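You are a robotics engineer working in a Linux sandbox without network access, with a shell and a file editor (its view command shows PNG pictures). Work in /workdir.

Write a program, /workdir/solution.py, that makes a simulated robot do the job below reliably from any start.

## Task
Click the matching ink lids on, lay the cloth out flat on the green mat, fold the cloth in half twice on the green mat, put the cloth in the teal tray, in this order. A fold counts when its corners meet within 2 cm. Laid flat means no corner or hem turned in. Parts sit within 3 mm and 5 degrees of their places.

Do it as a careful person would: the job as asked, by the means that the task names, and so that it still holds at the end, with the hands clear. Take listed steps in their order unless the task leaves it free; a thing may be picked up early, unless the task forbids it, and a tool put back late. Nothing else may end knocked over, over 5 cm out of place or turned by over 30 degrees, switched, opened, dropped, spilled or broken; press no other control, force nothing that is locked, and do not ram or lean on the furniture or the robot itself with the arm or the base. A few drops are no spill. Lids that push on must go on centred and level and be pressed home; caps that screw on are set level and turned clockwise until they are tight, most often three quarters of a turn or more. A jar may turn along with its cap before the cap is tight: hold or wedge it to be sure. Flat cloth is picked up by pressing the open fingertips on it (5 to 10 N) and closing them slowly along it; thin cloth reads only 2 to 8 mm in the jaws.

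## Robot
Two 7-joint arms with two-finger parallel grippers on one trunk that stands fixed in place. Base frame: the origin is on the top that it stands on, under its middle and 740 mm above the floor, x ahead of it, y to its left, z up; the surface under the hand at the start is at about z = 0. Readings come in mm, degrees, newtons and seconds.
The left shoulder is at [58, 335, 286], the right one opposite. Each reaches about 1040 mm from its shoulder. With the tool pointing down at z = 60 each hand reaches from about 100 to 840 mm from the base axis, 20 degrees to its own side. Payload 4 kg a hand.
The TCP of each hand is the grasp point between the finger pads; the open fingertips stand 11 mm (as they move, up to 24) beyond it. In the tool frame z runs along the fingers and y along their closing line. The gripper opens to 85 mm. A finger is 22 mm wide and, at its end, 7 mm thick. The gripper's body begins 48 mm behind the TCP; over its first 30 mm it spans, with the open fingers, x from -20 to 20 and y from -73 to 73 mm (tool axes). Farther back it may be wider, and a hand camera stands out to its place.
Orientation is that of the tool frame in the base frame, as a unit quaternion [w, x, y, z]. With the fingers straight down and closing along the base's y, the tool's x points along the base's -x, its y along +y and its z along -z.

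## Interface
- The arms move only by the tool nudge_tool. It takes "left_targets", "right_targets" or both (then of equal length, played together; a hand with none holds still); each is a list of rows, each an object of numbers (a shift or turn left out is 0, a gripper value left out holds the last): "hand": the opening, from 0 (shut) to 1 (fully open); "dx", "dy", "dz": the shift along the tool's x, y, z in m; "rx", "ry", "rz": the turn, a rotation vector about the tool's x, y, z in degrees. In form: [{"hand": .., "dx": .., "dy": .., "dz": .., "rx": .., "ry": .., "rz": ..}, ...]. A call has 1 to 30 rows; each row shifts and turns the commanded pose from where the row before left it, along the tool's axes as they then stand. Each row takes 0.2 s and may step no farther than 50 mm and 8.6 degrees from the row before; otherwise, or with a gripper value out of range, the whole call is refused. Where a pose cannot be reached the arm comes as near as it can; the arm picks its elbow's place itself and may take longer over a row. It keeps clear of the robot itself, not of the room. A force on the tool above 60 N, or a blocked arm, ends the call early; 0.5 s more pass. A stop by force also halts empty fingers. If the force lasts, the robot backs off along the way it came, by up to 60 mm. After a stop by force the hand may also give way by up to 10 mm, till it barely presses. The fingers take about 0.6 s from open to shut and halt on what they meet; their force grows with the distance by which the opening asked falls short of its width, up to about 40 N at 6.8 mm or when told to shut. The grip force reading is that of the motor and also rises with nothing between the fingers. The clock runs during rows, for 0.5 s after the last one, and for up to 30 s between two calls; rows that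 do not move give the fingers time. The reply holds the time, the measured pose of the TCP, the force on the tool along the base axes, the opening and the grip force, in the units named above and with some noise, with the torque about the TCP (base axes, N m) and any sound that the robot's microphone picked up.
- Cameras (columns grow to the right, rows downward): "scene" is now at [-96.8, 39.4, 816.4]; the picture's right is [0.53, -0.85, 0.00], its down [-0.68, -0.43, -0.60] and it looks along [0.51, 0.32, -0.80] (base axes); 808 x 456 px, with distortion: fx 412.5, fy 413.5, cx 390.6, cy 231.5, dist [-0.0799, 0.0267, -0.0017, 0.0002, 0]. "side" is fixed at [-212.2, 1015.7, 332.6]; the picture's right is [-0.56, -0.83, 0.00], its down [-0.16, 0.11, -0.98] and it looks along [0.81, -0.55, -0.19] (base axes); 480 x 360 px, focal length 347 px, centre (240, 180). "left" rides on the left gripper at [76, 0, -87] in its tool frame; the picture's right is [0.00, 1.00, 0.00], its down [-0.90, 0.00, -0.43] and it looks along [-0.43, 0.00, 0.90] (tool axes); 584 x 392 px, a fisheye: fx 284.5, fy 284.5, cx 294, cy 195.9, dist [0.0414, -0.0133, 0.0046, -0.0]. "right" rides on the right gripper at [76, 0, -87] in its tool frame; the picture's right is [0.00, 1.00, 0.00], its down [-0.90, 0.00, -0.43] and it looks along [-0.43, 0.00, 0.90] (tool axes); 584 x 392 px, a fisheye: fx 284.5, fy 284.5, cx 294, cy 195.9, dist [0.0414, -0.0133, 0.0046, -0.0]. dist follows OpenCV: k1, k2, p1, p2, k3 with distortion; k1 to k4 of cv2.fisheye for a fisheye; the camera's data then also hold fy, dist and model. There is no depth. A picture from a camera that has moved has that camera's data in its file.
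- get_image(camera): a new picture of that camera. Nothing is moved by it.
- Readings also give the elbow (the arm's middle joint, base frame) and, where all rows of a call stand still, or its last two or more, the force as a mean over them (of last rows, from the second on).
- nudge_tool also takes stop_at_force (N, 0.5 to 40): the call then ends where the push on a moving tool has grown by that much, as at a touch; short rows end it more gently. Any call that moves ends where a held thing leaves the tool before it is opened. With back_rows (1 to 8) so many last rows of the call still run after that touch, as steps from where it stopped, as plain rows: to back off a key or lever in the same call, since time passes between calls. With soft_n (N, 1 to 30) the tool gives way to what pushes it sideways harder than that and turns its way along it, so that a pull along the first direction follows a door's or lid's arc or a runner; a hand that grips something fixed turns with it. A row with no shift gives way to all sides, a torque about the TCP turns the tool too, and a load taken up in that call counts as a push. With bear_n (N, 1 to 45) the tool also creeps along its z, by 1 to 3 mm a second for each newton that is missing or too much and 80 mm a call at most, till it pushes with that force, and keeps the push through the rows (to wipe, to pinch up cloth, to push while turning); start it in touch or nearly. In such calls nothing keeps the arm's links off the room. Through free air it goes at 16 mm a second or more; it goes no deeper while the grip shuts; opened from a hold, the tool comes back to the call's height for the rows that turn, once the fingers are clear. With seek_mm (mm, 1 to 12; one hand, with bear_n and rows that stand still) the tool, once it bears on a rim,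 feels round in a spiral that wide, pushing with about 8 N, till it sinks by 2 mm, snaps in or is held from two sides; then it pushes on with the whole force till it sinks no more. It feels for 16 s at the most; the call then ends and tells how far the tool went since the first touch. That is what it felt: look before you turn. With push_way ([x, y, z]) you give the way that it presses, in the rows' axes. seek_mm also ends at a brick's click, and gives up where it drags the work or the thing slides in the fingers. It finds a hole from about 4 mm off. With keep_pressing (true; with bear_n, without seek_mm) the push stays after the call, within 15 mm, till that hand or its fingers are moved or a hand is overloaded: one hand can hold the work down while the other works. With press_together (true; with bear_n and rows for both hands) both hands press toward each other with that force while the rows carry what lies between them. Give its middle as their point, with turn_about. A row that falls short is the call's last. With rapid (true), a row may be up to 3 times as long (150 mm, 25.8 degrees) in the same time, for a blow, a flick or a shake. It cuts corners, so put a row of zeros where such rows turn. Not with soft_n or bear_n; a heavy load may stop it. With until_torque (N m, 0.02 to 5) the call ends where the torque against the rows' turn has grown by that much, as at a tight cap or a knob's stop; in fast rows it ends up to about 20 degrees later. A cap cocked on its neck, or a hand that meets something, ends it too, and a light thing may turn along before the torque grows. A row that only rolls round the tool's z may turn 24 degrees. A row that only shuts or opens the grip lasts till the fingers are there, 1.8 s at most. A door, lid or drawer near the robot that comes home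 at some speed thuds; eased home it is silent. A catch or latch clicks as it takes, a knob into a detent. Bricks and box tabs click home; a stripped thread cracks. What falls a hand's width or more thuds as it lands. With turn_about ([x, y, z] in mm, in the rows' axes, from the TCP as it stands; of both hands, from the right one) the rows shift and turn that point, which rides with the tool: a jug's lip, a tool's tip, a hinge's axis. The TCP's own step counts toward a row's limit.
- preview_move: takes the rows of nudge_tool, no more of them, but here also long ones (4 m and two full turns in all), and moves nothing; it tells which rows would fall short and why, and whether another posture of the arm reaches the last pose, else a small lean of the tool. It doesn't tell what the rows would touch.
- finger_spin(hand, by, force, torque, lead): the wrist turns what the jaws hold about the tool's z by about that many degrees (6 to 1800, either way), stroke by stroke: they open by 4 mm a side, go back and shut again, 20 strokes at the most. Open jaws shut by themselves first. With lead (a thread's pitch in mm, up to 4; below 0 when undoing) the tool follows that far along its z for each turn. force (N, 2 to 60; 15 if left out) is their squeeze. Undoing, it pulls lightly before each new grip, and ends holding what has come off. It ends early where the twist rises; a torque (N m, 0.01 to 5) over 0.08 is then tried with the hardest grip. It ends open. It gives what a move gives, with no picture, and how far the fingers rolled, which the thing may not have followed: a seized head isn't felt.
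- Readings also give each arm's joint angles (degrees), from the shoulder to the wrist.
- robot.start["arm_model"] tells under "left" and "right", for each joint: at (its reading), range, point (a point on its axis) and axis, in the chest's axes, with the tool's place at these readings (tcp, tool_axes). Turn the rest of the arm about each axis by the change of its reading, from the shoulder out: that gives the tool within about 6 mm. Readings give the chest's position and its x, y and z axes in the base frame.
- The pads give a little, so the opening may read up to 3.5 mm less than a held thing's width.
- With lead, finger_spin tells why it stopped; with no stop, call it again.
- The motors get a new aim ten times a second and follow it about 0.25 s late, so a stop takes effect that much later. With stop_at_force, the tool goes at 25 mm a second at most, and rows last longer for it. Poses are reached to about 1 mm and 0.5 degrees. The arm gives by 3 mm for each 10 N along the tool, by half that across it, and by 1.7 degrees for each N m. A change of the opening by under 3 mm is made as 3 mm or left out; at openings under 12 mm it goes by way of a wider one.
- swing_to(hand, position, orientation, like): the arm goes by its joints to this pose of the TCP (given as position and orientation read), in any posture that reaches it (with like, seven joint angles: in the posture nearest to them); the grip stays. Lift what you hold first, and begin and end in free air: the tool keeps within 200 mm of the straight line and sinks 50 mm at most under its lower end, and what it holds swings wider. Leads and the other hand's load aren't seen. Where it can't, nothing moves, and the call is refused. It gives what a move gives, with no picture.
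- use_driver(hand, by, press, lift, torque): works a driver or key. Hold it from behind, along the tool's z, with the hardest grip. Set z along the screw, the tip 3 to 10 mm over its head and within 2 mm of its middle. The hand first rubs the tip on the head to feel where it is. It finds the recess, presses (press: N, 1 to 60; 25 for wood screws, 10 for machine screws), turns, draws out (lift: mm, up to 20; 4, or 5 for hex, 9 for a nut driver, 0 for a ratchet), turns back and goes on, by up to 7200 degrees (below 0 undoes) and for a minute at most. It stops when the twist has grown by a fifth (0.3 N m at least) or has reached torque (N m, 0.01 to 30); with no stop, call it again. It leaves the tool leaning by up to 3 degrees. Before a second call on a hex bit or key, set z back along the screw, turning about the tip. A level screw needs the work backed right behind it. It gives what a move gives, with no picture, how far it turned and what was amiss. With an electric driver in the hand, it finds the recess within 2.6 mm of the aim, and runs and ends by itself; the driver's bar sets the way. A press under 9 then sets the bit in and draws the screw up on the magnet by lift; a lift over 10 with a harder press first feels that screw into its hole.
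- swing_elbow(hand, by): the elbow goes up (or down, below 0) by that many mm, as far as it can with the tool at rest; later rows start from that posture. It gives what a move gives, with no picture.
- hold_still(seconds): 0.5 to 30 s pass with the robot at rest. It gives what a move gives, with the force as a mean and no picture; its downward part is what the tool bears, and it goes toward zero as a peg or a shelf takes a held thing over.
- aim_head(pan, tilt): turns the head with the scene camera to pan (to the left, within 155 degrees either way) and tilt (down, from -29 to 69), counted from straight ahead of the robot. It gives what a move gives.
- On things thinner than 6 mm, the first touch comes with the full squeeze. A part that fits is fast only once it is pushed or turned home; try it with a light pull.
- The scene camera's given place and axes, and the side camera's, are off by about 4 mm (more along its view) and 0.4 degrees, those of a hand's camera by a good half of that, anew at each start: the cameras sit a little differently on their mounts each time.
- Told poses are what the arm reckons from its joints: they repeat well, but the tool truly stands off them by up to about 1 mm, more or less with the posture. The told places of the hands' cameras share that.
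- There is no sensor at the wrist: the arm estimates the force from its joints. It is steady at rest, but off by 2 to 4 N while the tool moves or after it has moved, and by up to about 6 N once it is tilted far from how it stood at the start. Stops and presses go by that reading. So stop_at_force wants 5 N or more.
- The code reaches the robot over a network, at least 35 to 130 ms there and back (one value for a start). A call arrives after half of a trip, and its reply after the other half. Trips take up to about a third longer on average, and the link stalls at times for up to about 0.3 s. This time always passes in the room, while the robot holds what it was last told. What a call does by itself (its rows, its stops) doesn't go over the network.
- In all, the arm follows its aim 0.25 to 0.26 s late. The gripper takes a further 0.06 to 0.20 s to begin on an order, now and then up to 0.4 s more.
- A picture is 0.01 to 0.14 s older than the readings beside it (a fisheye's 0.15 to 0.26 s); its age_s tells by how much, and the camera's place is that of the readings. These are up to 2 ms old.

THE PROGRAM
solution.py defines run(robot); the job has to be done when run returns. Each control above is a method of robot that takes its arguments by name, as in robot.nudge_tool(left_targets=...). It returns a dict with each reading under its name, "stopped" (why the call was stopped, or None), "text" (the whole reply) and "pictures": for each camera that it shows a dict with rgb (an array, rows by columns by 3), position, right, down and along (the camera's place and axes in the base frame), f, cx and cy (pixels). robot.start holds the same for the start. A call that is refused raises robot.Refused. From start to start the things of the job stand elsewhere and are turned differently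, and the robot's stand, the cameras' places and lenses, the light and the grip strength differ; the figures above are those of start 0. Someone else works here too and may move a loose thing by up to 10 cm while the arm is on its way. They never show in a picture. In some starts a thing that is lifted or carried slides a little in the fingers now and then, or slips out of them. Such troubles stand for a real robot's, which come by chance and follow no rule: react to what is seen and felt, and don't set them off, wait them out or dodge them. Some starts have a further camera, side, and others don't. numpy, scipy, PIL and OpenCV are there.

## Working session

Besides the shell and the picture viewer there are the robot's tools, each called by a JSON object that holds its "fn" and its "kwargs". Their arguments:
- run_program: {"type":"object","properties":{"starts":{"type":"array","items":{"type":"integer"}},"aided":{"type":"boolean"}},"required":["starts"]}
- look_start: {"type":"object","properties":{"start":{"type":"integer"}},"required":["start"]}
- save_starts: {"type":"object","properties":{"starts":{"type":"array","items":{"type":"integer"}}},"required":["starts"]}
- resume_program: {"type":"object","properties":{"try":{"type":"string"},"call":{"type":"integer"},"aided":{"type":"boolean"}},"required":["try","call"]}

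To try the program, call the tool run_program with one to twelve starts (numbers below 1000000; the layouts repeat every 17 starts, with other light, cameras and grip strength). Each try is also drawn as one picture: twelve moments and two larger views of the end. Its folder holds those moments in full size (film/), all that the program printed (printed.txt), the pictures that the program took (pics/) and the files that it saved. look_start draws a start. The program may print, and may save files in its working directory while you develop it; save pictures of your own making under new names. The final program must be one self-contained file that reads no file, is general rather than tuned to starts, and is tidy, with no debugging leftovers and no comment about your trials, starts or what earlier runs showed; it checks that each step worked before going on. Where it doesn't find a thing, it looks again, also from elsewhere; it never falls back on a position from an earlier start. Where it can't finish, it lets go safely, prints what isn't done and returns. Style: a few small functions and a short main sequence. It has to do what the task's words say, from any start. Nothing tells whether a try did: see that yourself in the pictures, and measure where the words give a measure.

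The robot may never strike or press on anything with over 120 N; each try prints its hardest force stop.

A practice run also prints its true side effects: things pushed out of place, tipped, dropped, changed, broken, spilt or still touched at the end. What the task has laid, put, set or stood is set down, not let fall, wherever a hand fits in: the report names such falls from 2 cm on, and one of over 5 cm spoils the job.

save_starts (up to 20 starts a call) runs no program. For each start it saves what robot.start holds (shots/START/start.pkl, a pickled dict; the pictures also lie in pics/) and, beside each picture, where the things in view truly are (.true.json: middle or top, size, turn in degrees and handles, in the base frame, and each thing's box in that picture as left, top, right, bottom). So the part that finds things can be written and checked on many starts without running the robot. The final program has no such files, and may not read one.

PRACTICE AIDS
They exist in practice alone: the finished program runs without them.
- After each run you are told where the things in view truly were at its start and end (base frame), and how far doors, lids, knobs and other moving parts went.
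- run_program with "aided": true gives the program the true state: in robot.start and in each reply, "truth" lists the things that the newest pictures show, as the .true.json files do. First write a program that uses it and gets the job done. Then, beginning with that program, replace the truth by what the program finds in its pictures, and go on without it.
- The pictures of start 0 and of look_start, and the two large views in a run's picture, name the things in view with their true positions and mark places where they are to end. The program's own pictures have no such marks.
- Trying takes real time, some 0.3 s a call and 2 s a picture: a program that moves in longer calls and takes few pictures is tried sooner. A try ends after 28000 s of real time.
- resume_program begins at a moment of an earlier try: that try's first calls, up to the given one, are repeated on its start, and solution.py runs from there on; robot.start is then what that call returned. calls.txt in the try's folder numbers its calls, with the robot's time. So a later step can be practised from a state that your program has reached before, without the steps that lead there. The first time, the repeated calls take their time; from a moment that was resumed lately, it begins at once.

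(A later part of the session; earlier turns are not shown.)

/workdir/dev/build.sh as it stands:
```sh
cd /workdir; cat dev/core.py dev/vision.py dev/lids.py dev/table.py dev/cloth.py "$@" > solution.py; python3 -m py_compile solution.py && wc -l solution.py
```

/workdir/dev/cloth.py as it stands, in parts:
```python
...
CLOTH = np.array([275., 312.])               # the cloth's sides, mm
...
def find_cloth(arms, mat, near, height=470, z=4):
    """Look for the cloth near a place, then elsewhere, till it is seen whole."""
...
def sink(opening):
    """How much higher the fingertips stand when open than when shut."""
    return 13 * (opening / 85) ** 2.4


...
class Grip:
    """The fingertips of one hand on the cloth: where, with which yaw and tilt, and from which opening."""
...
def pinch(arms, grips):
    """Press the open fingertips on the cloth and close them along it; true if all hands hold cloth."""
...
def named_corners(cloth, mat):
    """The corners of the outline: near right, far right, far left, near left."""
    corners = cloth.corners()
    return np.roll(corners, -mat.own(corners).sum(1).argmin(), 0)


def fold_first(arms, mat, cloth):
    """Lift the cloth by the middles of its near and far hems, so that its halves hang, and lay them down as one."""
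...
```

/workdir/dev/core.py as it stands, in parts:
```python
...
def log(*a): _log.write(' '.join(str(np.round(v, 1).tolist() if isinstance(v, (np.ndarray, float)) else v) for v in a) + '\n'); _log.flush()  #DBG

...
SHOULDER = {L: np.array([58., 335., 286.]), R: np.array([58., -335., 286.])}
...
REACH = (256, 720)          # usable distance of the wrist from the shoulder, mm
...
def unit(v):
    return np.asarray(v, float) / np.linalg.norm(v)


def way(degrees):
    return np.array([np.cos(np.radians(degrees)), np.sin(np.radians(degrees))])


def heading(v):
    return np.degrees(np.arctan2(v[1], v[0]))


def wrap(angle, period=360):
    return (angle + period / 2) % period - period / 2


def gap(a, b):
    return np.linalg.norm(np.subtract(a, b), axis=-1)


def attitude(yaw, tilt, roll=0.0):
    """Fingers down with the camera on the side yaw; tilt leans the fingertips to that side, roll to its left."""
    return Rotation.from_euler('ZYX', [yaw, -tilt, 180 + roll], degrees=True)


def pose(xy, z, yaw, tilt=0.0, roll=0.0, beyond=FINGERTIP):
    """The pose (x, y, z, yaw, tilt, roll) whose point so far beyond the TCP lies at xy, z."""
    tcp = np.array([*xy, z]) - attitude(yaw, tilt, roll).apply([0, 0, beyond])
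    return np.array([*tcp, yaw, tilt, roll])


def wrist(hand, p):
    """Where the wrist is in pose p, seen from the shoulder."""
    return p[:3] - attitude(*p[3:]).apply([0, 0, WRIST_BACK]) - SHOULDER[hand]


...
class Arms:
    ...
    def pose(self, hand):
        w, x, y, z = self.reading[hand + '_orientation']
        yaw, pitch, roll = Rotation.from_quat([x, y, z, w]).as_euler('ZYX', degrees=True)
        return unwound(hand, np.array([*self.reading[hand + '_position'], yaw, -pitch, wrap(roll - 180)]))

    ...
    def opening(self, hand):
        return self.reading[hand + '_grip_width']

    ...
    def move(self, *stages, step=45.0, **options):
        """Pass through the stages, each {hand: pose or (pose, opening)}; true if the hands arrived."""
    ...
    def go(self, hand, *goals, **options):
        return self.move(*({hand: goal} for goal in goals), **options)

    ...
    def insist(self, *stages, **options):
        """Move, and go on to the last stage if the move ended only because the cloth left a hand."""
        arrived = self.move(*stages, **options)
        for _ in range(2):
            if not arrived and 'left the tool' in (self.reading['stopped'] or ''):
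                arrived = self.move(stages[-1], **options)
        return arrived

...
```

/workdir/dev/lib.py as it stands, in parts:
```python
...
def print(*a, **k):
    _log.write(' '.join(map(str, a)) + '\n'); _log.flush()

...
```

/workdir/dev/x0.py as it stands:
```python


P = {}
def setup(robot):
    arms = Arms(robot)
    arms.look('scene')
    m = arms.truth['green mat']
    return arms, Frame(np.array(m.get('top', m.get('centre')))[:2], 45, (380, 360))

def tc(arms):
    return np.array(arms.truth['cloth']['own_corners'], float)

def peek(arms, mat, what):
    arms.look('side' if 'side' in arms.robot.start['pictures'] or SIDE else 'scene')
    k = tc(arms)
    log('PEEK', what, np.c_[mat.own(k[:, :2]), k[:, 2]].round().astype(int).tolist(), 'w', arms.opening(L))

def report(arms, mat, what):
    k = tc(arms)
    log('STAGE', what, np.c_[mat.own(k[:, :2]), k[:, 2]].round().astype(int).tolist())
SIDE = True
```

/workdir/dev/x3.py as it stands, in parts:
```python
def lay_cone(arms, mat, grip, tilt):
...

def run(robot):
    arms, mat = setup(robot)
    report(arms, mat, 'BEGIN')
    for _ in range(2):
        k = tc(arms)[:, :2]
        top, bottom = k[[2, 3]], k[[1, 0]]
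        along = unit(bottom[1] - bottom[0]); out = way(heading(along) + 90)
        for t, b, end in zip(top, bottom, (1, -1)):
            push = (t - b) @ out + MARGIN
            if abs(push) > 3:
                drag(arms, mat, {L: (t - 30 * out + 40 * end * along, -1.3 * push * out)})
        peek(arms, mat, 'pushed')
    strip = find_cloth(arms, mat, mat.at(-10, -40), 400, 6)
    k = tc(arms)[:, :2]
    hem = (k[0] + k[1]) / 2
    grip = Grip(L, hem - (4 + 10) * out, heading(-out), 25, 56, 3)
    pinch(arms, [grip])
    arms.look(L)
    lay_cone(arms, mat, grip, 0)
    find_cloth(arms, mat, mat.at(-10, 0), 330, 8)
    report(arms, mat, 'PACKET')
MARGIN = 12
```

View /tmp/a.png

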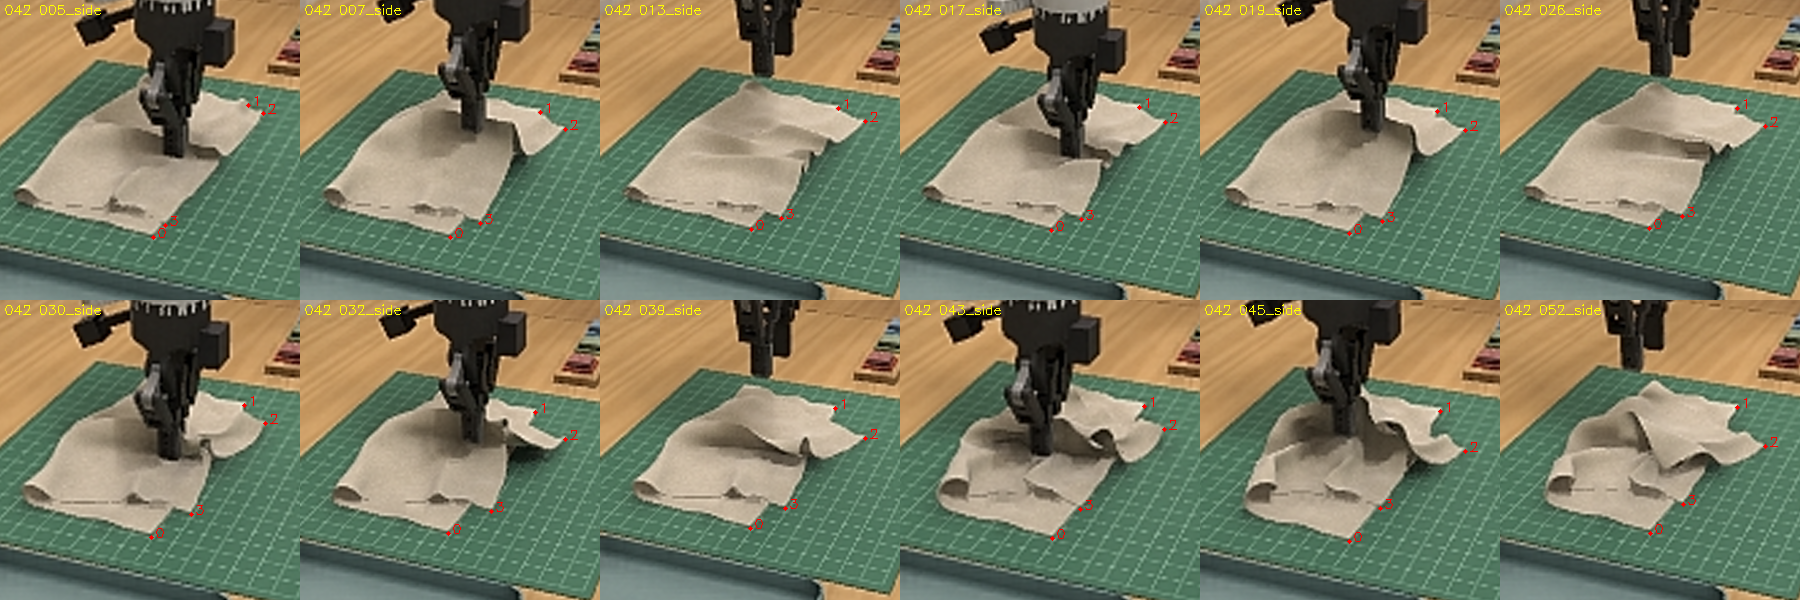

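```bash
cd /workdir; sed -n '/^\[4[0-9]\]/,/^\[56\]/p' runs/038_start8/log.txt | cut -c1-235 | head -40; sed -n 40,58p runs/038_start8/calls.txt | cut -c1-100
```

```text
[40] picture left [[878.0, 480.0, 3.0], [669.0, 312.0, 3.0], [461.0, 517.0, 10.0], [658.0, 703.0, 3.0]] 1.0 18.0
   cloth [-4.8, 9.7] 1.0 True [[-134.7, -128.3], [127.3, -150.6], [127.3, 159.1], [-142.1, 167.6]]
FLAWS [-7.6, 7.4] -1.7 [275.0, 312.0] [(19, [-1, -1]), (2, [1, 1]), (2, [-1, 0]), (0, [0, -1]), (-1, [1, 0]), (-1, [0, 1]), (-3, [1, -1]), (-4, [-1, 1])]
   flat? [296.0, 262.9, 309.7, 269.5] 16.0 14.6
[41] t=94.6 l n=9 p=[676.7, 330.4, 72.4, -0.6, 0.3, -0.3] F=[-0.6, 1.4, 1.2] w=0.0 gf=36.1 
[42] t=95.8 l n=3 p=[676.9, 330.8, 28.3, -0.6, 0.3, -0.2] F=[0.2, 0.8, 5.3] w=0.0 gf=36.4 
[43] t=97.1 l n=4 p=[676.4, 307.8, 28.5, -0.5, 0.3, 0.0] F=[-0.4, 3.3, 3.5] w=0.0 gf=35.7 
[44] t=98.1 l n=2 p=[675.3, 306.1, 80.8, -0.6, 0.2, -0.3] F=[0.7, 0.6, 0.2] w=0.0 gf=36.1 
[45] t=101.0 l n=8 p=[634.8, 457.6, 372.6, 44.9, 10.1, -0.3] F=[0.2, 1.5, 1.3] w=85.0 gf=0.1 r n=8 p=[331.4, -200.3, 243.6, 20.4, 0.4, 0.1] F=[2.5, -0.6, 0.0] w=85.0 gf=0.0 
[46] picture left [[878.0, 479.0, 3.0], [674.0, 293.0, 12.0], [461.0, 516.0, 10.0], [658.0, 703.0, 3.0]] 1.0 12.0
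   cloth [-8.2, 5.2] 1.0 True [[-150.6, -146.4], [126.2, -151.7], [126.2, 158.0], [-143.2, 166.5]]
FLAWS [-8.2, 5.4] -1.6 [275.0, 312.0] [(2, [1, 1]), (1, [-1, 0]), (-1, [0, -1]), (-1, [1, 0]), (-2, [1, -1]), (-2, [0, 1]), (-3, [-1, -1]), (-4, [-1, 1])]
   flat? [313.0, 276.9, 309.7, 269.5] 5.5 6.4
STAGE FLAT
[47] t=106.1 r n=17 p=[574.5, 411.8, 74.0, 44.2, 39.3, -0.3] F=[-0.7, -1.7, -0.7] w=50.3 gf=0.0 l n=17 p=[753.6, 580.7, 76.6, 43.5, 5.2, -0.1] F=[0.6, 0.9, -0.4] w=50.3 gf=0.0 
[48] t=107.3 r n=3 p=[575.1, 412.5, 26.4, 44.1, 39.6, -0.1] F=[-0.5, -3.3, 5.8] w=50.3 gf=0.4 l n=3 p=[753.9, 580.8, 25.7, 43.5, 4.0, -0.2] F=[0.9, 1.7, 3.0] w=50.3 gf=0.2 
[49] t=116.7 r n=9 p=[575.5, 412.1, 29.2, 43.6, 39.5, 0.0] F=[0.1, -2.0, 4.0] w=1.6 gf=45.0 l n=9 p=[753.6, 580.5, 29.1, 43.3, 4.2, -0.3] F=[1.1, 2.0, 2.9] w=2.3 gf=44.8 
GRIP [(1.6, np.float64(39.0)), (2.3, np.float64(4.0))]
[50] t=119.6 r n=8 p=[523.0, 461.6, 211.2, 44.0, 47.0, -0.4] F=[0.7, -1.2, 0.4] w=1.6 gf=45.3 l n=8 p=[704.1, 632.0, 213.8, 43.3, 6.0, 0.1] F=[0.8, 1.0, 0.7] w=2.3 gf=44.7 
[51] t=123.9 r n=15 p=[649.7, 334.2, 38.5, 43.9, 39.5, -0.2] F=[-0.1, -0.9, 3.2] w=1.6 gf=44.8 l n=15 p=[825.9, 497.3, 36.6, 43.7, 15.1, -0.1] F=[0.4, 1.8, 1.9] w=2.3 gf=44.8 
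   resync right [-0.7, 3.3, 4.9, 0.3, 0.5, -0.2]
[52] t=125.8 l n=1 p=[825.9, 497.5, 35.6, 43.7, 15.1, -0.1] F=[1.6, 2.0, 0.5] w=40.6 gf=0.0 r n=1 p=[650.1, 331.6, 33.5, 43.6, 39.1, 0.1] F=[3.3, -2.6, 1.2] w=41.0 gf=0.1 
[53] t=127.2 l n=4 p=[819.3, 497.0, 132.1, 43.7, 15.1, -0.3] F=[0.1, 0.5, 0.5] w=40.6 gf=0.1 r n=4 p=[651.0, 332.0, 125.6, 43.6, 39.1, 0.1] F=[-0.4, -1.5, 0.5] w=41.0 gf=0.1 
   resync right [1.3, -2.2, -4.4, -0.3, -0.5, 0.3]
[54] t=130.9 l n=15 p=[656.3, 423.3, 302.4, 44.8, 10.1, -0.2] F=[0.8, 1.9, -0.1] w=85.0 gf=0.1 r n=15 p=[330.3, -200.3, 244.2, 20.0, 0.2, -0.3] F=[2.0, -0.6, 0.0] w=84.6 gf=0.0 
[55] picture left [[753.0, 615.0, 3.0], [560.0, 415.0, 3.0], [545.0, 428.0, 7.0], [747.0, 616.0, 3.0]] 0.5 22.0
   cloth [-8.1, -35.4] 0.5 True [[-139.4, -110.0], [125.8, -122.7], [128.9, 33.2], [-143.6, 44.9]]
STAGE STRIP
[56] t=134.4 l n=14 p=[750.2, 416.0, 70.0, -48.0, 0.3, 0.1] F=[0.3, 1.1, 0.8] w=70.6 gf=0.0 
40 92.1 s get_image
41 94.6 s nudge_tool
42 95.8 s nudge_tool
43 97.1 s nudge_tool
44 98.1 s nudge_tool
45 101.0 s nudge_tool
46 101.0 s get_image
47 106.1 s nudge_tool
48 107.3 s nudge_tool
49 116.7 s nudge_tool
50 119.6 s nudge_tool
51 123.9 s nudge_tool
52 125.8 s nudge_tool
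53 127.2 s nudge_tool
54 130.9 s nudge_tool
55 130.9 s get_image
56 134.4 s nudge_tool
57 135.5 s nudge_tool
58 139.1 s nudge_tool
```

```bash
cd /workdir; for d in runs/037_* runs/038_*; do echo "$d side=$(ls $d/pics 2>/dev/null | grep -c side) $(grep -B4 -m1 'STAGE FLAT' $d/log.txt | grep picture | cut -c1-130)"; done; ls shots | head -30; for s in $(ls shots); do echo -n "$s:$(ls shots/$s/pics | grep -c side) "; done
```

```text
runs/037_start0 side=8 
runs/037_start1 side=8 
runs/037_start10 side=8 
runs/037_start11 side=8 
runs/037_start14 side=8 
runs/037_start2 side=8 
runs/037_start3 side=6 
runs/037_start4 side=8 
runs/037_start5 side=8 
runs/037_start6 side=6 
runs/037_start8 side=8 
runs/037_start9 side=8 
runs/038_start0 side=4 [89] picture left [[881.0, 474.0, 3.0], [684.0, 284.0, 5.0], [469.0, 502.0, 14.0], [660.0, 699.0, 5.0]] 1.0 14.0
runs/038_start1 side=4 [137] picture left [[878.0, 475.0, 3.0], [684.0, 281.0, 5.0], [463.0, 499.0, 3.0], [653.0, 693.0, 7.0]] 1.0 14.0
runs/038_start11 side=4 [100] picture left [[848.0, 437.0, 3.0], [654.0, 247.0, 3.0], [434.0, 471.0, 10.0], [626.0, 663.0, 3.0]] 1.0 16.0
runs/038_start12 side=2 
runs/038_start13 side=4 [105] picture left [[874.0, 485.0, 3.0], [681.0, 300.0, 13.0], [460.0, 516.0, 3.0], [649.0, 702.0, 18.0]] 1.0 18.0
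runs/038_start15 side=4 [52] picture left [[849.0, 437.0, 3.0], [657.0, 244.0, 3.0], [432.0, 457.0, 3.0], [624.0, 654.0, 4.0]] 1.0 10.0
runs/038_start3 side=2 
runs/038_start4 side=4 [81] picture left [[880.0, 473.0, 3.0], [689.0, 282.0, 3.0], [471.0, 504.0, 3.0], [660.0, 695.0, 11.0]] 1.0 11.0
runs/038_start5 side=4 [40] picture left [[886.0, 469.0, 3.0], [692.0, 280.0, 3.0], [465.0, 498.0, 3.0], [662.0, 691.0, 4.0]] 1.0 10.0
runs/038_start6 side=2 
runs/038_start7 side=2 
runs/038_start8 side=4 [46] picture left [[878.0, 479.0, 3.0], [674.0, 293.0, 12.0], [461.0, 516.0, 10.0], [658.0, 703.0, 3.0]] 1.0 12.0
0
1
10
11
12
13
14
15
16
2
3
4
5
6
7
8
9
0:3 1:3 10:3 11:3 12:3 13:3 14:3 15:3 16:3 2:3 3:3 4:3 5:3 6:3 7:3 8:3 9:3 
```

```bash
cd /workdir; ls runs/038_start5/pics | head -8; ls runs/038_start5/look*; ls runs/038_start15/look* | tr '\n' ' '; for s in $(ls shots); do python3 -c "
import pickle;s=pickle.load(open('shots/$s/start.pkl','rb'));print($s,list(s['pictures']),end='; ')"; done; sed -n '/STAGE FLAT/,/STAGE STRIP/p' runs/038_start5/log.txt | cut -c1-200
```

```text
000_left.json
000_left.png
000_right.json
000_right.png
000_scene.json
000_scene.png
000_side.json
000_side.png
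runs/038_start5/look002_left.pkl
runs/038_start5/look004_left.pkl
runs/038_start5/look006_left.pkl
runs/038_start5/look008_left.pkl
runs/038_start5/look022_left.pkl
runs/038_start5/look034_left.pkl
runs/038_start5/look040_left.pkl
runs/038_start5/look045_left.pkl
runs/038_start5/look059_side.pkl
runs/038_start5/look066_left.pkl
runs/038_start5/look068_left.pkl
runs/038_start15/look002_left.pkl runs/038_start15/look004_left.pkl runs/038_start15/look006_left.pkl runs/038_start15/look008_left.pkl runs/038_start15/look022_left.pkl runs/038_start15/look036_left.pkl runs/038_start15/look042_left.pkl runs/038_start15/look052_left.pkl runs/038_start15/look061_left.pkl runs/038_start15/look075_side.pkl runs/038_start15/look082_left.pkl 0 ['scene', 'right', 'left', 'side']; 1 ['scene', 'right', 'left', 'side']; 10 ['scene', 'right', 'left', 'side']; 11 ['scene', 'right', 'left', 'side']; 12 ['scene', 'right', 'left', 'side']; 13 ['scene', 'right', 'left', 'side']; 14 ['scene', 'right', 'left', 'side']; 15 ['scene', 'right', 'left', 'side']; 16 ['scene', 'right', 'left', 'side']; 2 ['scene', 'right', 'left', 'side']; 3 ['scene', 'right', 'left', 'side']; 4 ['scene', 'right', 'left', 'side']; 5 ['scene', 'right', 'left', 'side']; 6 ['scene', 'right', 'left', 'side']; 7 ['scene', 'right', 'left', 'side']; 8 ['scene', 'right', 'left', 'side']; 9 ['scene', 'right', 'left', 'side']; STAGE FLAT
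[41] t=102.4 r n=17 p=[585.5, 397.9, 70.2, 45.2, 37.7, -0.5] F=[-0.4, 0.3, -1.5] w=50.2 gf=0.1 l n=17 p=[756.1, 571.4, 71.9, 45.1, 6.0, 0.1] F=[1.0, 2.3, 0.8] w=50.2 gf=0.0 
   resync right [1.4, -0.9, -3.8, 0.4, -0.3, -0.5]
[42] t=103.4 l n=1 p=[756.1, 571.3, 71.9, 45.1, 6.0, 0.1] F=[1.1, 2.3, 0.8] w=39.9 gf=0.0 r n=1 p=[585.6, 397.7, 70.5, 45.2, 37.7, -0.5] F=[-0.5, 0.5, -1.5] w=39.9 gf=0.0 
[43] t=105.2 l n=2 p=[756.0, 571.7, 129.8, 45.1, 6.0, 0.1] F=[-0.8, 3.2, -1.6] w=39.9 gf=0.1 r n=2 p=[585.4, 398.4, 129.4, 45.1, 37.6, -0.3] F=[0.2, -1.0, 0.3] w=39.9 gf=0.0 
[44] t=109.6 l n=15 p=[652.9, 424.3, 299.3, 45.3, 10.3, -0.2] F=[0.5, 3.1, 0.6] w=85.1 gf=0.1 r n=15 p=[329.6, -198.8, 245.7, 20.1, -0.2, 0.0] F=[0.1, -1.5, -1.2] w=85.1 gf=0.1 
[45] picture left [[886.0, 469.0, 3.0], [692.0, 280.0, 3.0], [465.0, 498.0, 3.0], [662.0, 691.0, 4.0]] 1.0 10.0
   cloth [-12.6, -7.6] 1.0 True [[-142.6, -162.0], [124.7, -164.1], [121.5, 146.7], [-151.1, 145.6]]
STAGE STRIP
```

```bash
cd /workdir; python3 - <<'E'
s=open('dev/x3.py').read()
open('dev/x5.py','w').write(s[:s.index('def run')]+'''
def run(robot):
    arms, mat = setup(robot)
    cloth = find_cloth(arms, mat, mat.middle)
    fold_first(arms, mat, cloth)
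    strip = find_cloth(arms, mat, mat.at(-10, -40), 400, 6)
    report(arms, mat, 'STRIP')
    k = tc(arms)[:, :2]
    along = unit(k[0] - k[1]); out = way(heading(along) + 90)
    hem = (k[0] + k[1]) / 2
    g = Grip(L, hem, heading(-out), 0, 60, 3)
    at = lambda z, opening, inset: g.at(z, opening, -inset * out)
    arms.go(L, at(100, 50, 28), at(40, 50, 28))
    arms.go(L, at(10, 50, 28), at(-1, 50, 28), step=20)
    arms.go(L, at(-1, 50, 58), step=8)
    arms.go(L, at(15, 50, 58), at(15, 60, 4), step=20)
    peek(arms, mat, 'pushed')
    arms.go(L, at(-3, 60, 4), step=10)
    arms.go(L, *(at(-3, w if w > 14 else 0, 4) for w in np.linspace(54, 6, 9)))
    log('GRIP', arms.opening(L))
    peek(arms, mat, 'bottom pinched')
    arms.go(L, at(5, 0, 4))
    arms.insist({L: at(5, 40, 4)})
    arms.go(L, at(45, 40, 4), at(45, 70, 58), step=20)
    peek(arms, mat, 'arch')
    arms.go(L, at(10, 70, 58), at(-1, 70, 58), step=12)
    arms.go(L, at(-1, 70, 28), step=8)
    peek(arms, mat, 'pulled')
    arms.go(L, at(8, 70, 28), at(7, 50, 20), at(6, 30, 14), at(6, 0, 14), at(6, 0, 14))
    log('GRIP', arms.opening(L))
    peek(arms, mat, 'gripped')
    lay_cone(arms, mat, Grip(L, hem - 14 * out, heading(-out), 0, 60, 3), 0)
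    find_cloth(arms, mat, mat.at(-10, 0), 330, 8)
    report(arms, mat, 'PACKET')
''')
E
bash dev/build.sh dev/x0.py dev/x5.py
```

```text
1073 solution.py
```

{"fn": "resume_program", "kwargs": {"try": "038_start5", "call": 40, "aided": true}}

```text
start 5: the program ran to its end; ended at 166 s after 46 calls; force stops 0; side effects: none; picture: runs/043_start5/film.png
truly, at the start (base frame, mm): ink pad block middle [419.0, 309.0, 13.0], turned -136.0 degrees; red ink pad lid middle [306.0, 335.0, 8.0], turned 18.0 degrees; green ink pad lid middle [405.0, 440.0, 8.0], turned -148.0 degrees; blue ink pad lid middle [335.0, 404.0, 8.0], turned 142.0 degrees; cloth middle [570.0, 156.0, 17.0], its own corners [[628.0, 110.0, 1.0], [542.0, 54.0, 1.0], [456.0, 177.0, 9.0], [624.0, 246.0, 3.0]], 33% lying open; green mat top [677.0, 500.0, 2.0], turned -135.0 degrees; cloth tray top [885.0, 737.0, 4.0], turned -135.0 degrees
truly, at the end (base frame, mm): ink pad block middle [419.0, 309.0, 13.0], turned -136.0 degrees; red ink pad lid middle [306.0, 335.0, 8.0], turned 18.0 degrees; green ink pad lid middle [405.0, 440.0, 8.0], turned -148.0 degrees; blue ink pad lid middle [335.0, 404.0, 8.0], turned 142.0 degrees; cloth middle [653.0, 454.0, 17.0], its own corners [[634.0, 545.0, 3.0], [644.0, 516.0, 3.0], [595.0, 517.0, 8.0], [651.0, 527.0, 9.0]], 22% lying open; green mat top [677.0, 500.0, 2.0], turned -135.0 degrees; cloth tray top [885.0, 737.0, 4.0], turned -135.0 degrees; teal tray middle [885.0, 737.0, 13.0], turned -135.0 degrees
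```

```bash
cd /workdir; python3 dev/seq.py 300 043
```

```text
GRIP [(2.3, (38.0)), (2.3, (5.0))]
STAGE STRIP [[124, 36, 3], [-147, 20, 4], [-139, 28, 3], [134, 8, 4]]
PEEK pushed [[124, 36, 4], [-143, 21, 7], [-124, 23, 8], [134, -13, 4]] w 60.4
GRIP 2.3
PEEK bottom pinched [[103, 45, 5], [-128, 35, 8], [-108, 36, 4], [123, -4, 4]] w 2.3
PEEK arch [[103, 45, 5], [-129, 35, 8], [-109, 37, 4], [123, -4, 4]] w 70.3
PEEK pulled [[104, 54, 5], [-129, 37, 7], [-120, 50, 3], [124, 21, 4]] w 70.3
GRIP 3.6
PEEK gripped [[104, 54, 4], [-127, 40, 8], [-98, 63, 3], [102, 34, 5]] w 3.6
PEEK lift 60 [[76, 57, 4], [-96, 47, 7], [-64, 63, 3], [73, 35, 5]] w 3.6
PEEK lift 140 [[4, 5, 20], [-37, -4, 23], [-29, 22, 55], [-14, -24, 31]] w 3.6
PEEK hang [[-1, -1, 116], [-42, -16, 117], [-37, 11, 150], [-13, -30, 127]] w 3.6
PEEK half [[79, 44, 23], [41, 27, 18], [42, 57, 54], [71, 16, 32]] w 3.6
PEEK down [[0, 59, 3], [-14, 31, 3], [-45, 66, 12], [-2, 33, 12]] w 3.6
STAGE PACKET [[1, 62, 3], [-12, 35, 3], [-46, 70, 8], [1, 37, 9]]
```

View /tmp/a.png

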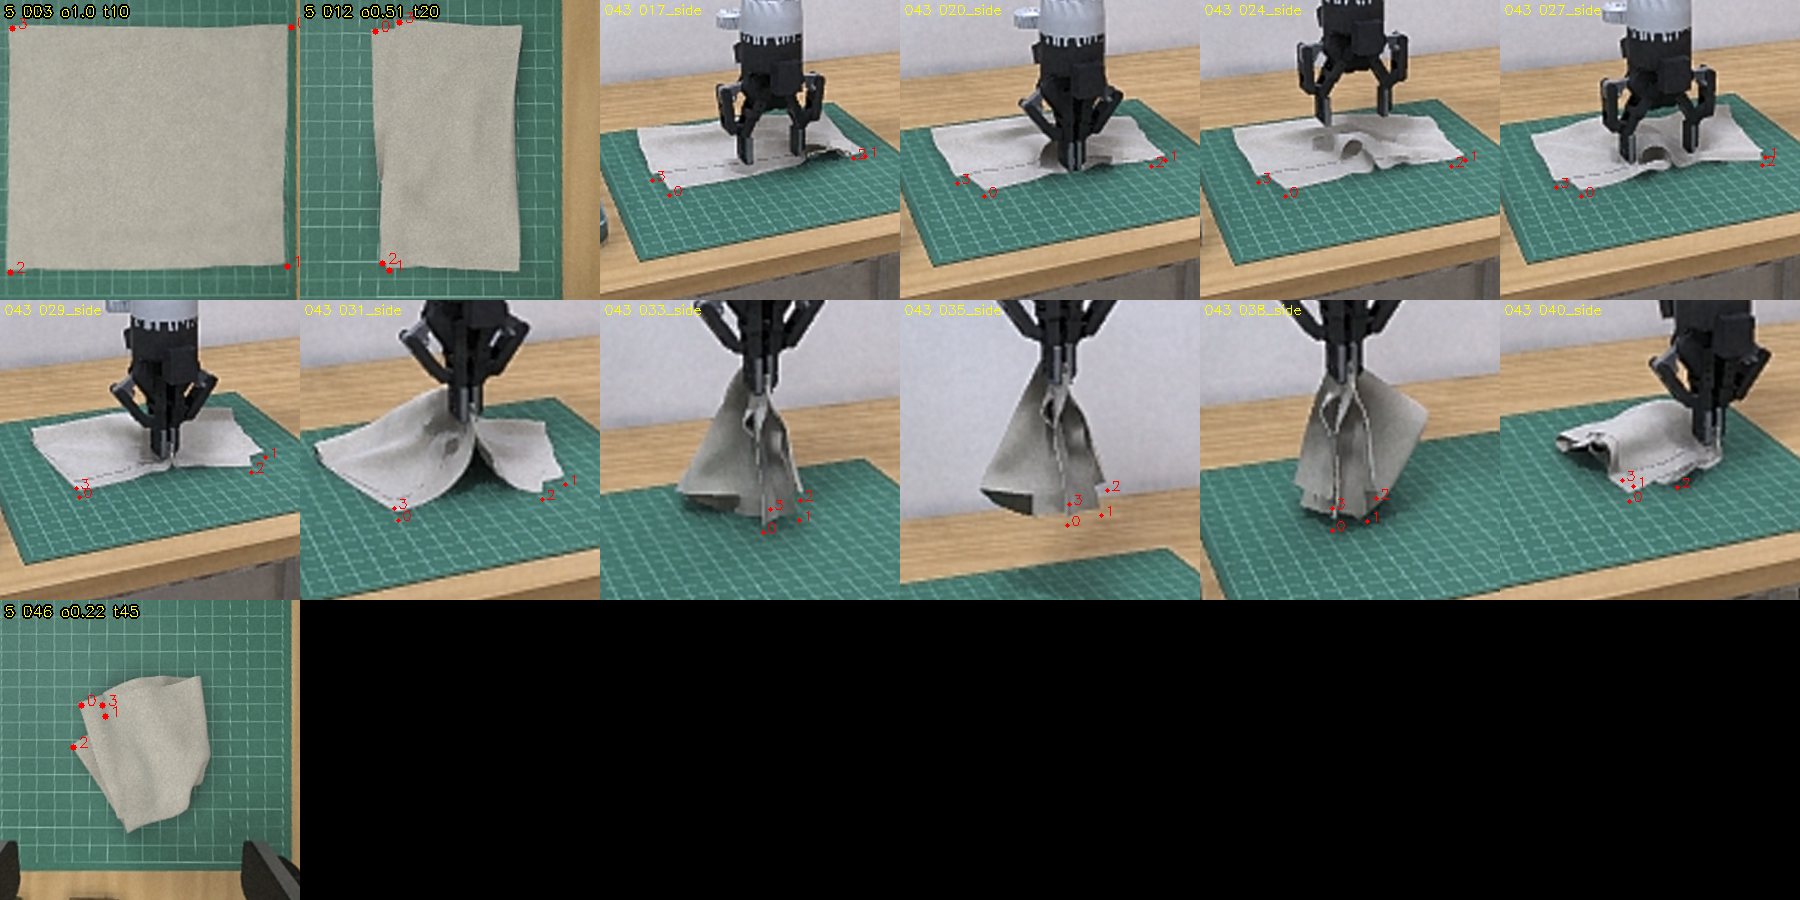

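```bash
cd /workdir; python3 dev/seq.py 225 016 017 018 019 023 024 2>&1 | head -30; for r in 017 018 019; do echo "## $r"; sed -n '/^def run/,$p' runs/${r}_start122/solution.py | head -24; done
```

```text
GRIP [2.3]
GRIP [2.3]
GRIP [1.9, 1.9]
GRIP [2.7]
GRIP [2.3, 2.3]
GRIP [1.9]
GRIP [8.4]
GRIP [3.4]
## 017
def run(robot):
    b = Arms(robot)
    b.look(L)
    k = corners(b)
    diag = lambda k, i: heading(unit(k[i] - k[i - 1]) + unit(k[i] - k[(i + 1) % 4]))
    # near to far: 1 -> 0, then 2 -> 3
    turn_over(b, k[1], diag(k, 1), k[0], diag(k, 0), looks=True)
    overview(b, M)
    k2 = corners(b); E = (k[2] + k[3]) / 2
    out = heading(unit(k2[2] - k2[1]) + unit(k2[2] - E))
    turn_over(b, k2[2], out, k2[3], diag(k, 3), looks=True)
    overview(b, M)
## 018
def run(robot):
    b = Arms(robot)
    b.look(L)
    k = corners(b)
    e = unit(k[0] - k[1]); n = np.array([-e[1], e[0]]); yaw = heading(e)
    inset, off = 17, 10
    P = {L: k[0] - inset * e + off * n, R: k[1] + inset * e + off * n}
    b.move({h: over(h, P[h], 100, yaw) for h in P})
    log('GRIP', pinch(b, {h: (P[h], yaw) for h in P}))
    P = {h: P[h] - 60 * n for h in P}
    b.move({h: over(h, P[h], 12, yaw) for h in P}, step=20)
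    b.look(R)
    k = corners(b)
    fold_hem(b, P, yaw, n, ((k[2] + k[3]) / 2 - P[L]) @ n)
    b.go(R, pose((450, 100), 200, 50))
    overview(b, M)
    k = corners(b)
    hem0, hem1 = (k[1] + k[2]) / 2, (k[0] + k[3]) / 2
    e = unit(hem1 - hem0); n = np.array([-e[1], e[0]])
    P = {L: hem0 - 74 * n + 12 * e}
    yaw = heading(e) - 90
    b.go(L, over(L, P[L], 100, yaw))
    log('GRIP', pinch(b, {L: (P[L], yaw)}))
    b.look(L)
## 019
def run(robot):
    b = Arms(robot)
    b.look(L)
    k = corners(b)
    far, near = (k[0] + k[3]) / 2, (k[1] + k[2]) / 2
    e = unit(far - near); n = np.array([-e[1], e[0]]); yaw = heading(e)
    P = {L: far - 20 * e, R: near + 20 * e}
    b.move({h: over(h, P[h], 100, yaw) for h in P})
    log('GRIP', pinch(b, {h: (P[h], yaw) for h in P}))
    hang_and_lay(b, P, yaw, -n, 135, 120, side=True)
    b.go(R, pose((450, 100), 200, 50))
    overview(b, M)
    k = corners(b)
    hem0, hem1 = (k[1] + k[2]) / 2, (k[0] + k[3]) / 2
    e = unit(hem1 - hem0); n = np.array([-e[1], e[0]])
    P = {L: (hem0 + hem1) / 2 - 70 * n}
    yaw = heading(e) - 90
    b.go(L, over(L, P[L], 100, yaw))
    log('GRIP', pinch(b, {L: (P[L], yaw)}, 60, floor=3))
    b.look(L)
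    hang_and_lay(b, P, yaw, -e, 115, 100, top=10, side=True)
    overview(b, M)
```

View /tmp/a.png

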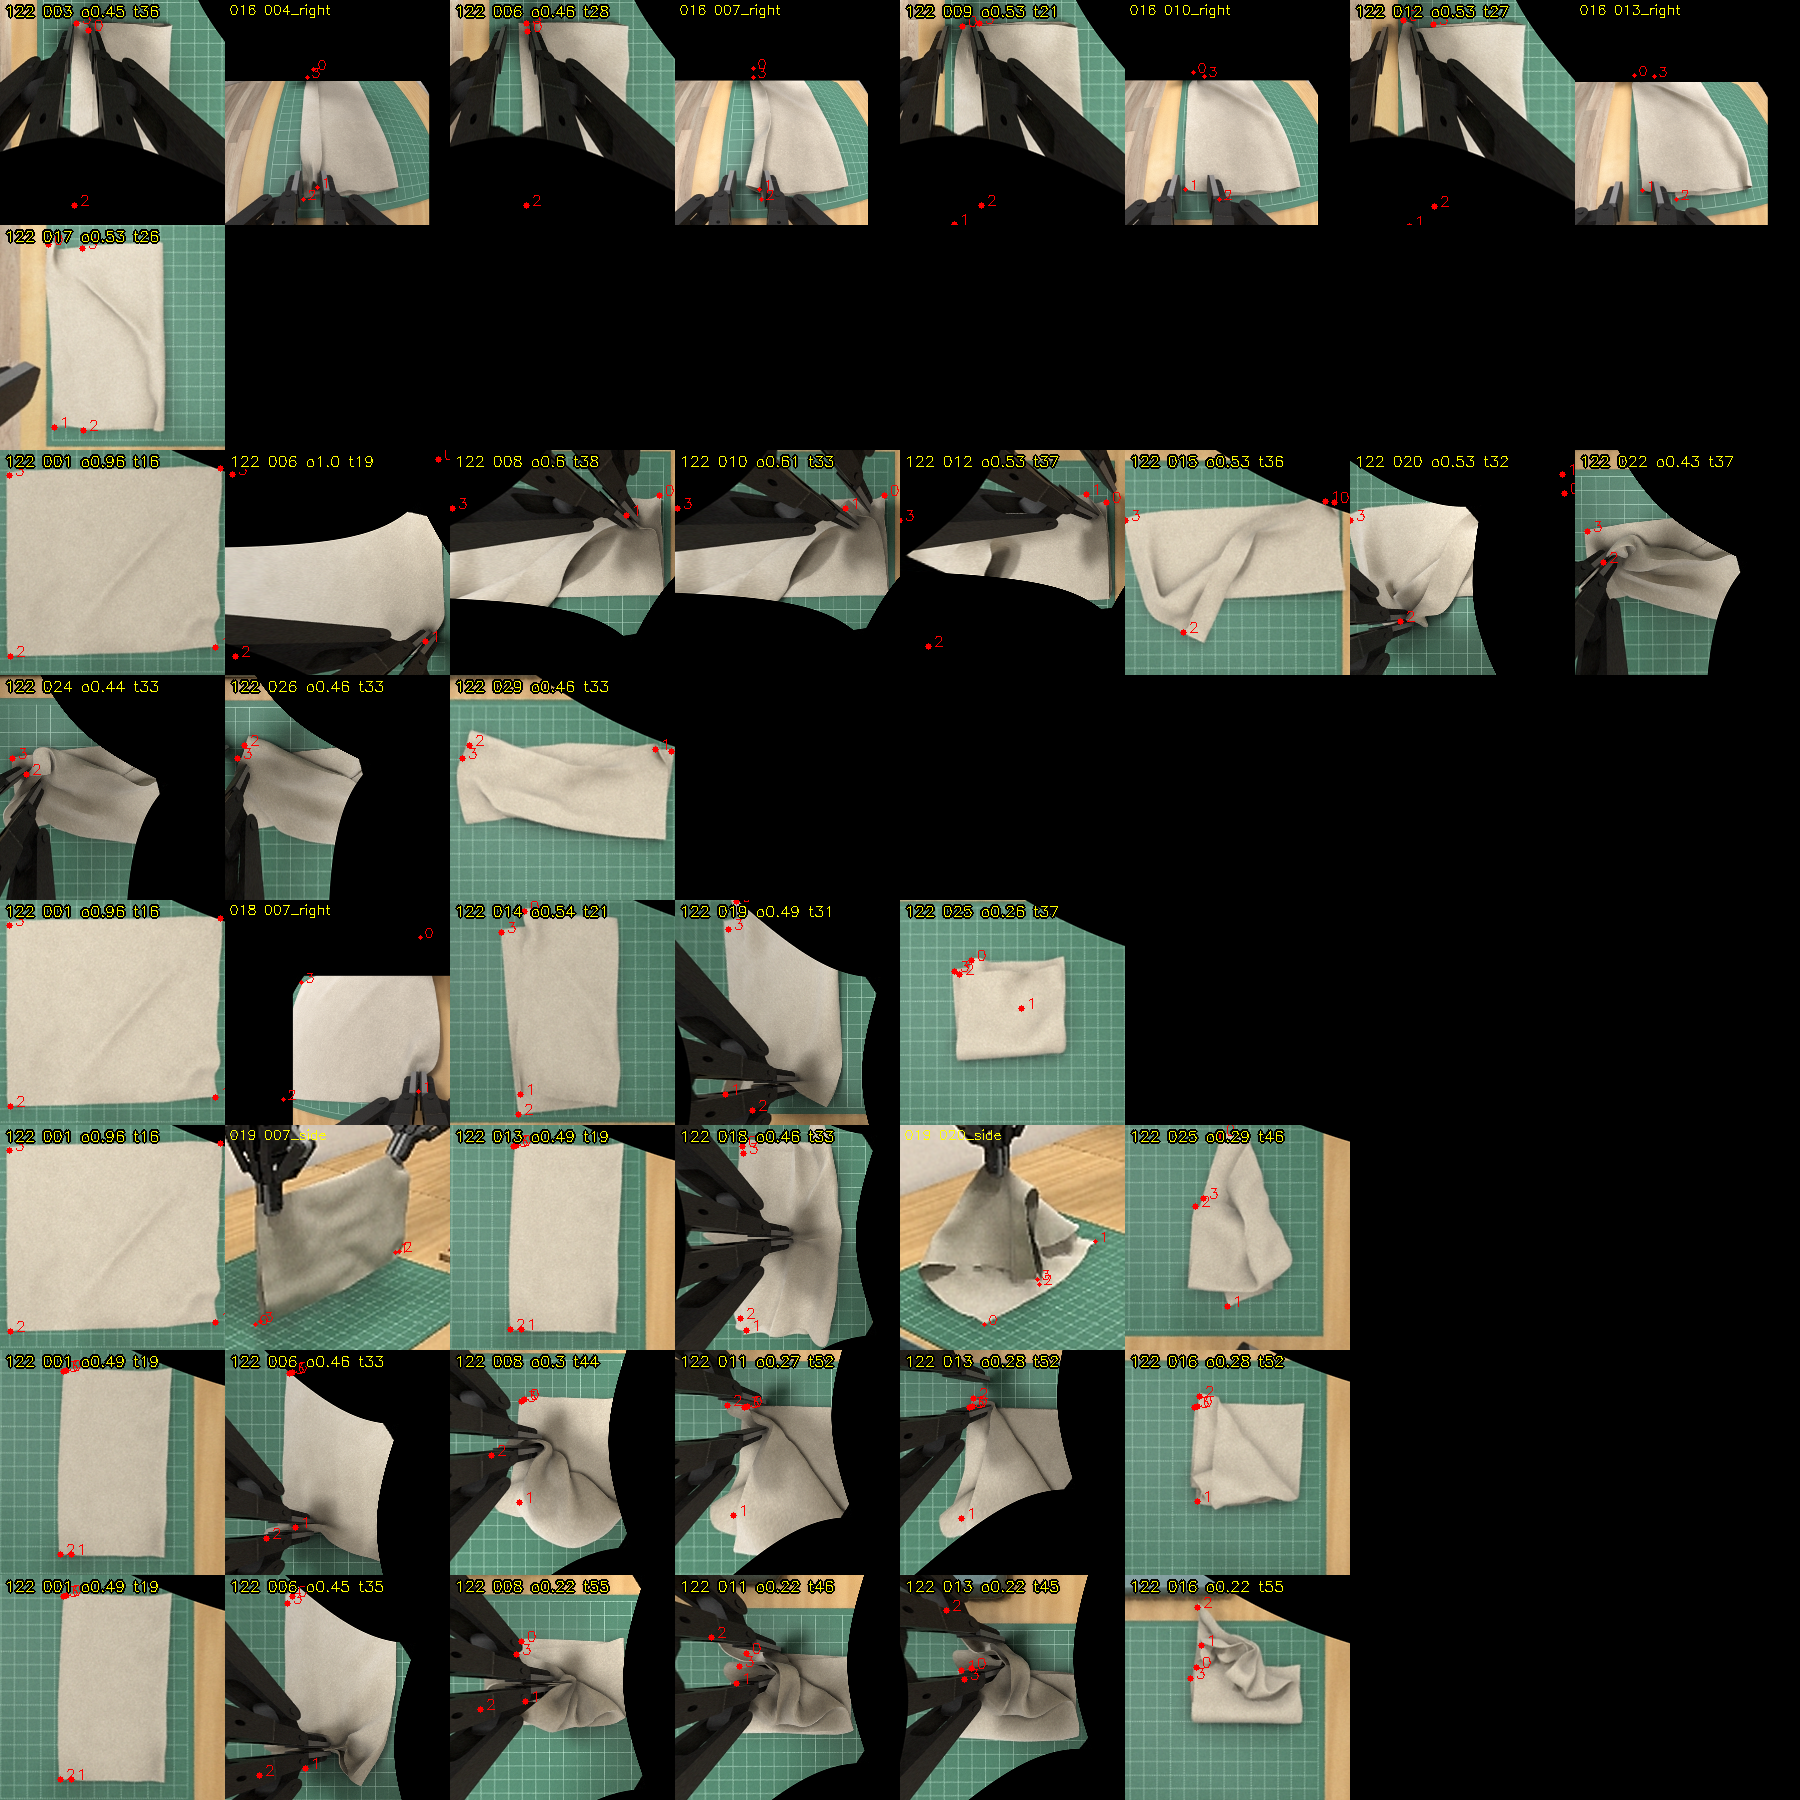

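```bash
cd /workdir; cat > dev/x6.py <<'E'

def carry(hand, xy, z, yaw, opening=0):
    """The goal with the fingertips at xy, z, the tool leaning away from the shoulder as far as the reach asks."""
    axis = np.r_[way(heading(xy - SHOULDER[hand][:2]) - 90), 0]
    for lean in range(80):
        turn = Rotation.from_rotvec(axis * lean, degrees=True) * attitude(yaw, 0)
        low = np.abs(turn.as_matrix()[2, :2]) @ (11, opening / 2 + 6)
        turned, pitch, roll = turn.as_euler('ZYX', degrees=True)
        p = pose(xy, z + low - sink(opening), turned, -pitch, wrap(roll - 180))
        if np.linalg.norm(wrist(hand, p)) <= REACH[1]:
            break
    return p, opening


def fold_first(arms, mat, cloth):
    c = named_corners(cloth, mat)
    near, far = (c[0] + c[3]) / 2, (c[1] + c[2]) / 2
    along, half = unit(far - near), CLOTH[int(gap(near, far) < 294)] / 2
    right = way(heading(along) - 90)
    grips = [Grip(R, near + 22 * along + BIAS * right, heading(along), floor=0.5), Grip(L, far - 18 * along + BIAS * right, heading(along), floor=0.5)]
    middle, span = (grips[0].xy + grips[1].xy) / 2, gap(grips[0].xy, grips[1].xy)
    at = lambda xy, z, yaw, opening=0: {hand: carry(hand, xy + end * span / 2 * way(yaw), z, yaw, opening) for hand, end in ((R, -1), (L, 1))}
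    if pinch(arms, grips):
        log('NOTE', arms.reading['left_force'], arms.reading['right_force'])
        arms.move({g.hand: g.at(60) for g in grips}, {g.hand: g.at(half + 30) for g in grips}, step=30)
        peek(arms, mat, 'hang')
        start, across = mat.at(-15, 0), mat.yaw + 90
        arms.move(*(at(middle + (start - middle) * s - 60 * np.sin(np.pi * s) * mat.axes[0], half + 30, heading(along) + wrap(across - heading(along)) * s) for s in np.linspace(0.1, 1, 10)), step=30)
        peek(arms, mat, 'turned')
        arms.insist(*(at(mat.at(a, 0), z, across) for a, z in ((-20, half - 3), (-70, 0.62 * half), (-120, 30), (-155, 8))), step=20)
        peek(arms, mat, 'down')
        arms.insist(at(mat.at(-155, 0), 6, across, 30))
        arms.insist(at(mat.at(-200, 0), 70, across, 30), at(mat.at(-220, 0), 130, across, 30))


def run(robot):
    arms, mat = setup(robot)
    cloth = find_cloth(arms, mat, mat.middle)
    fold_first(arms, mat, cloth)
    strip = find_cloth(arms, mat, mat.at(-90, 0), 400, 6)
    report(arms, mat, 'STRIP')
    peek(arms, mat, 'strip')
BIAS = 0
E
bash dev/build.sh dev/x0.py dev/x6.py
```

```text
1062 solution.py
```

{"fn": "resume_program", "kwargs": {"try": "038_start5", "call": 40, "aided": true}}

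```text
start 5: the program ran to its end; ended at 132 s after 17 calls; force stops 0; side effects: none; picture: runs/044_start5/film.png
truly, at the start (base frame, mm): ink pad block middle [419.0, 309.0, 13.0], turned -136.0 degrees; red ink pad lid middle [306.0, 335.0, 8.0], turned 18.0 degrees; green ink pad lid middle [405.0, 440.0, 8.0], turned -148.0 degrees; blue ink pad lid middle [335.0, 404.0, 8.0], turned 142.0 degrees; cloth middle [570.0, 156.0, 17.0], its own corners [[628.0, 110.0, 1.0], [542.0, 54.0, 1.0], [456.0, 177.0, 9.0], [624.0, 246.0, 3.0]], 33% lying open; green mat top [677.0, 500.0, 2.0], turned -135.0 degrees; cloth tray top [885.0, 737.0, 4.0], turned -135.0 degrees
truly, at the end (base frame, mm): ink pad block middle [419.0, 309.0, 13.0], turned -136.0 degrees; red ink pad lid middle [306.0, 335.0, 8.0], turned 18.0 degrees; green ink pad lid middle [405.0, 440.0, 8.0], turned -148.0 degrees; blue ink pad lid middle [335.0, 404.0, 8.0], turned 142.0 degrees; cloth middle [607.0, 415.0, 7.0], its own corners [[574.0, 572.0, 3.0], [757.0, 369.0, 4.0], [750.0, 372.0, 3.0], [526.0, 537.0, 3.0]], 47% lying open; green mat top [677.0, 500.0, 2.0], turned -135.0 degrees; cloth tray top [885.0, 737.0, 4.0], turned -135.0 degrees
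```

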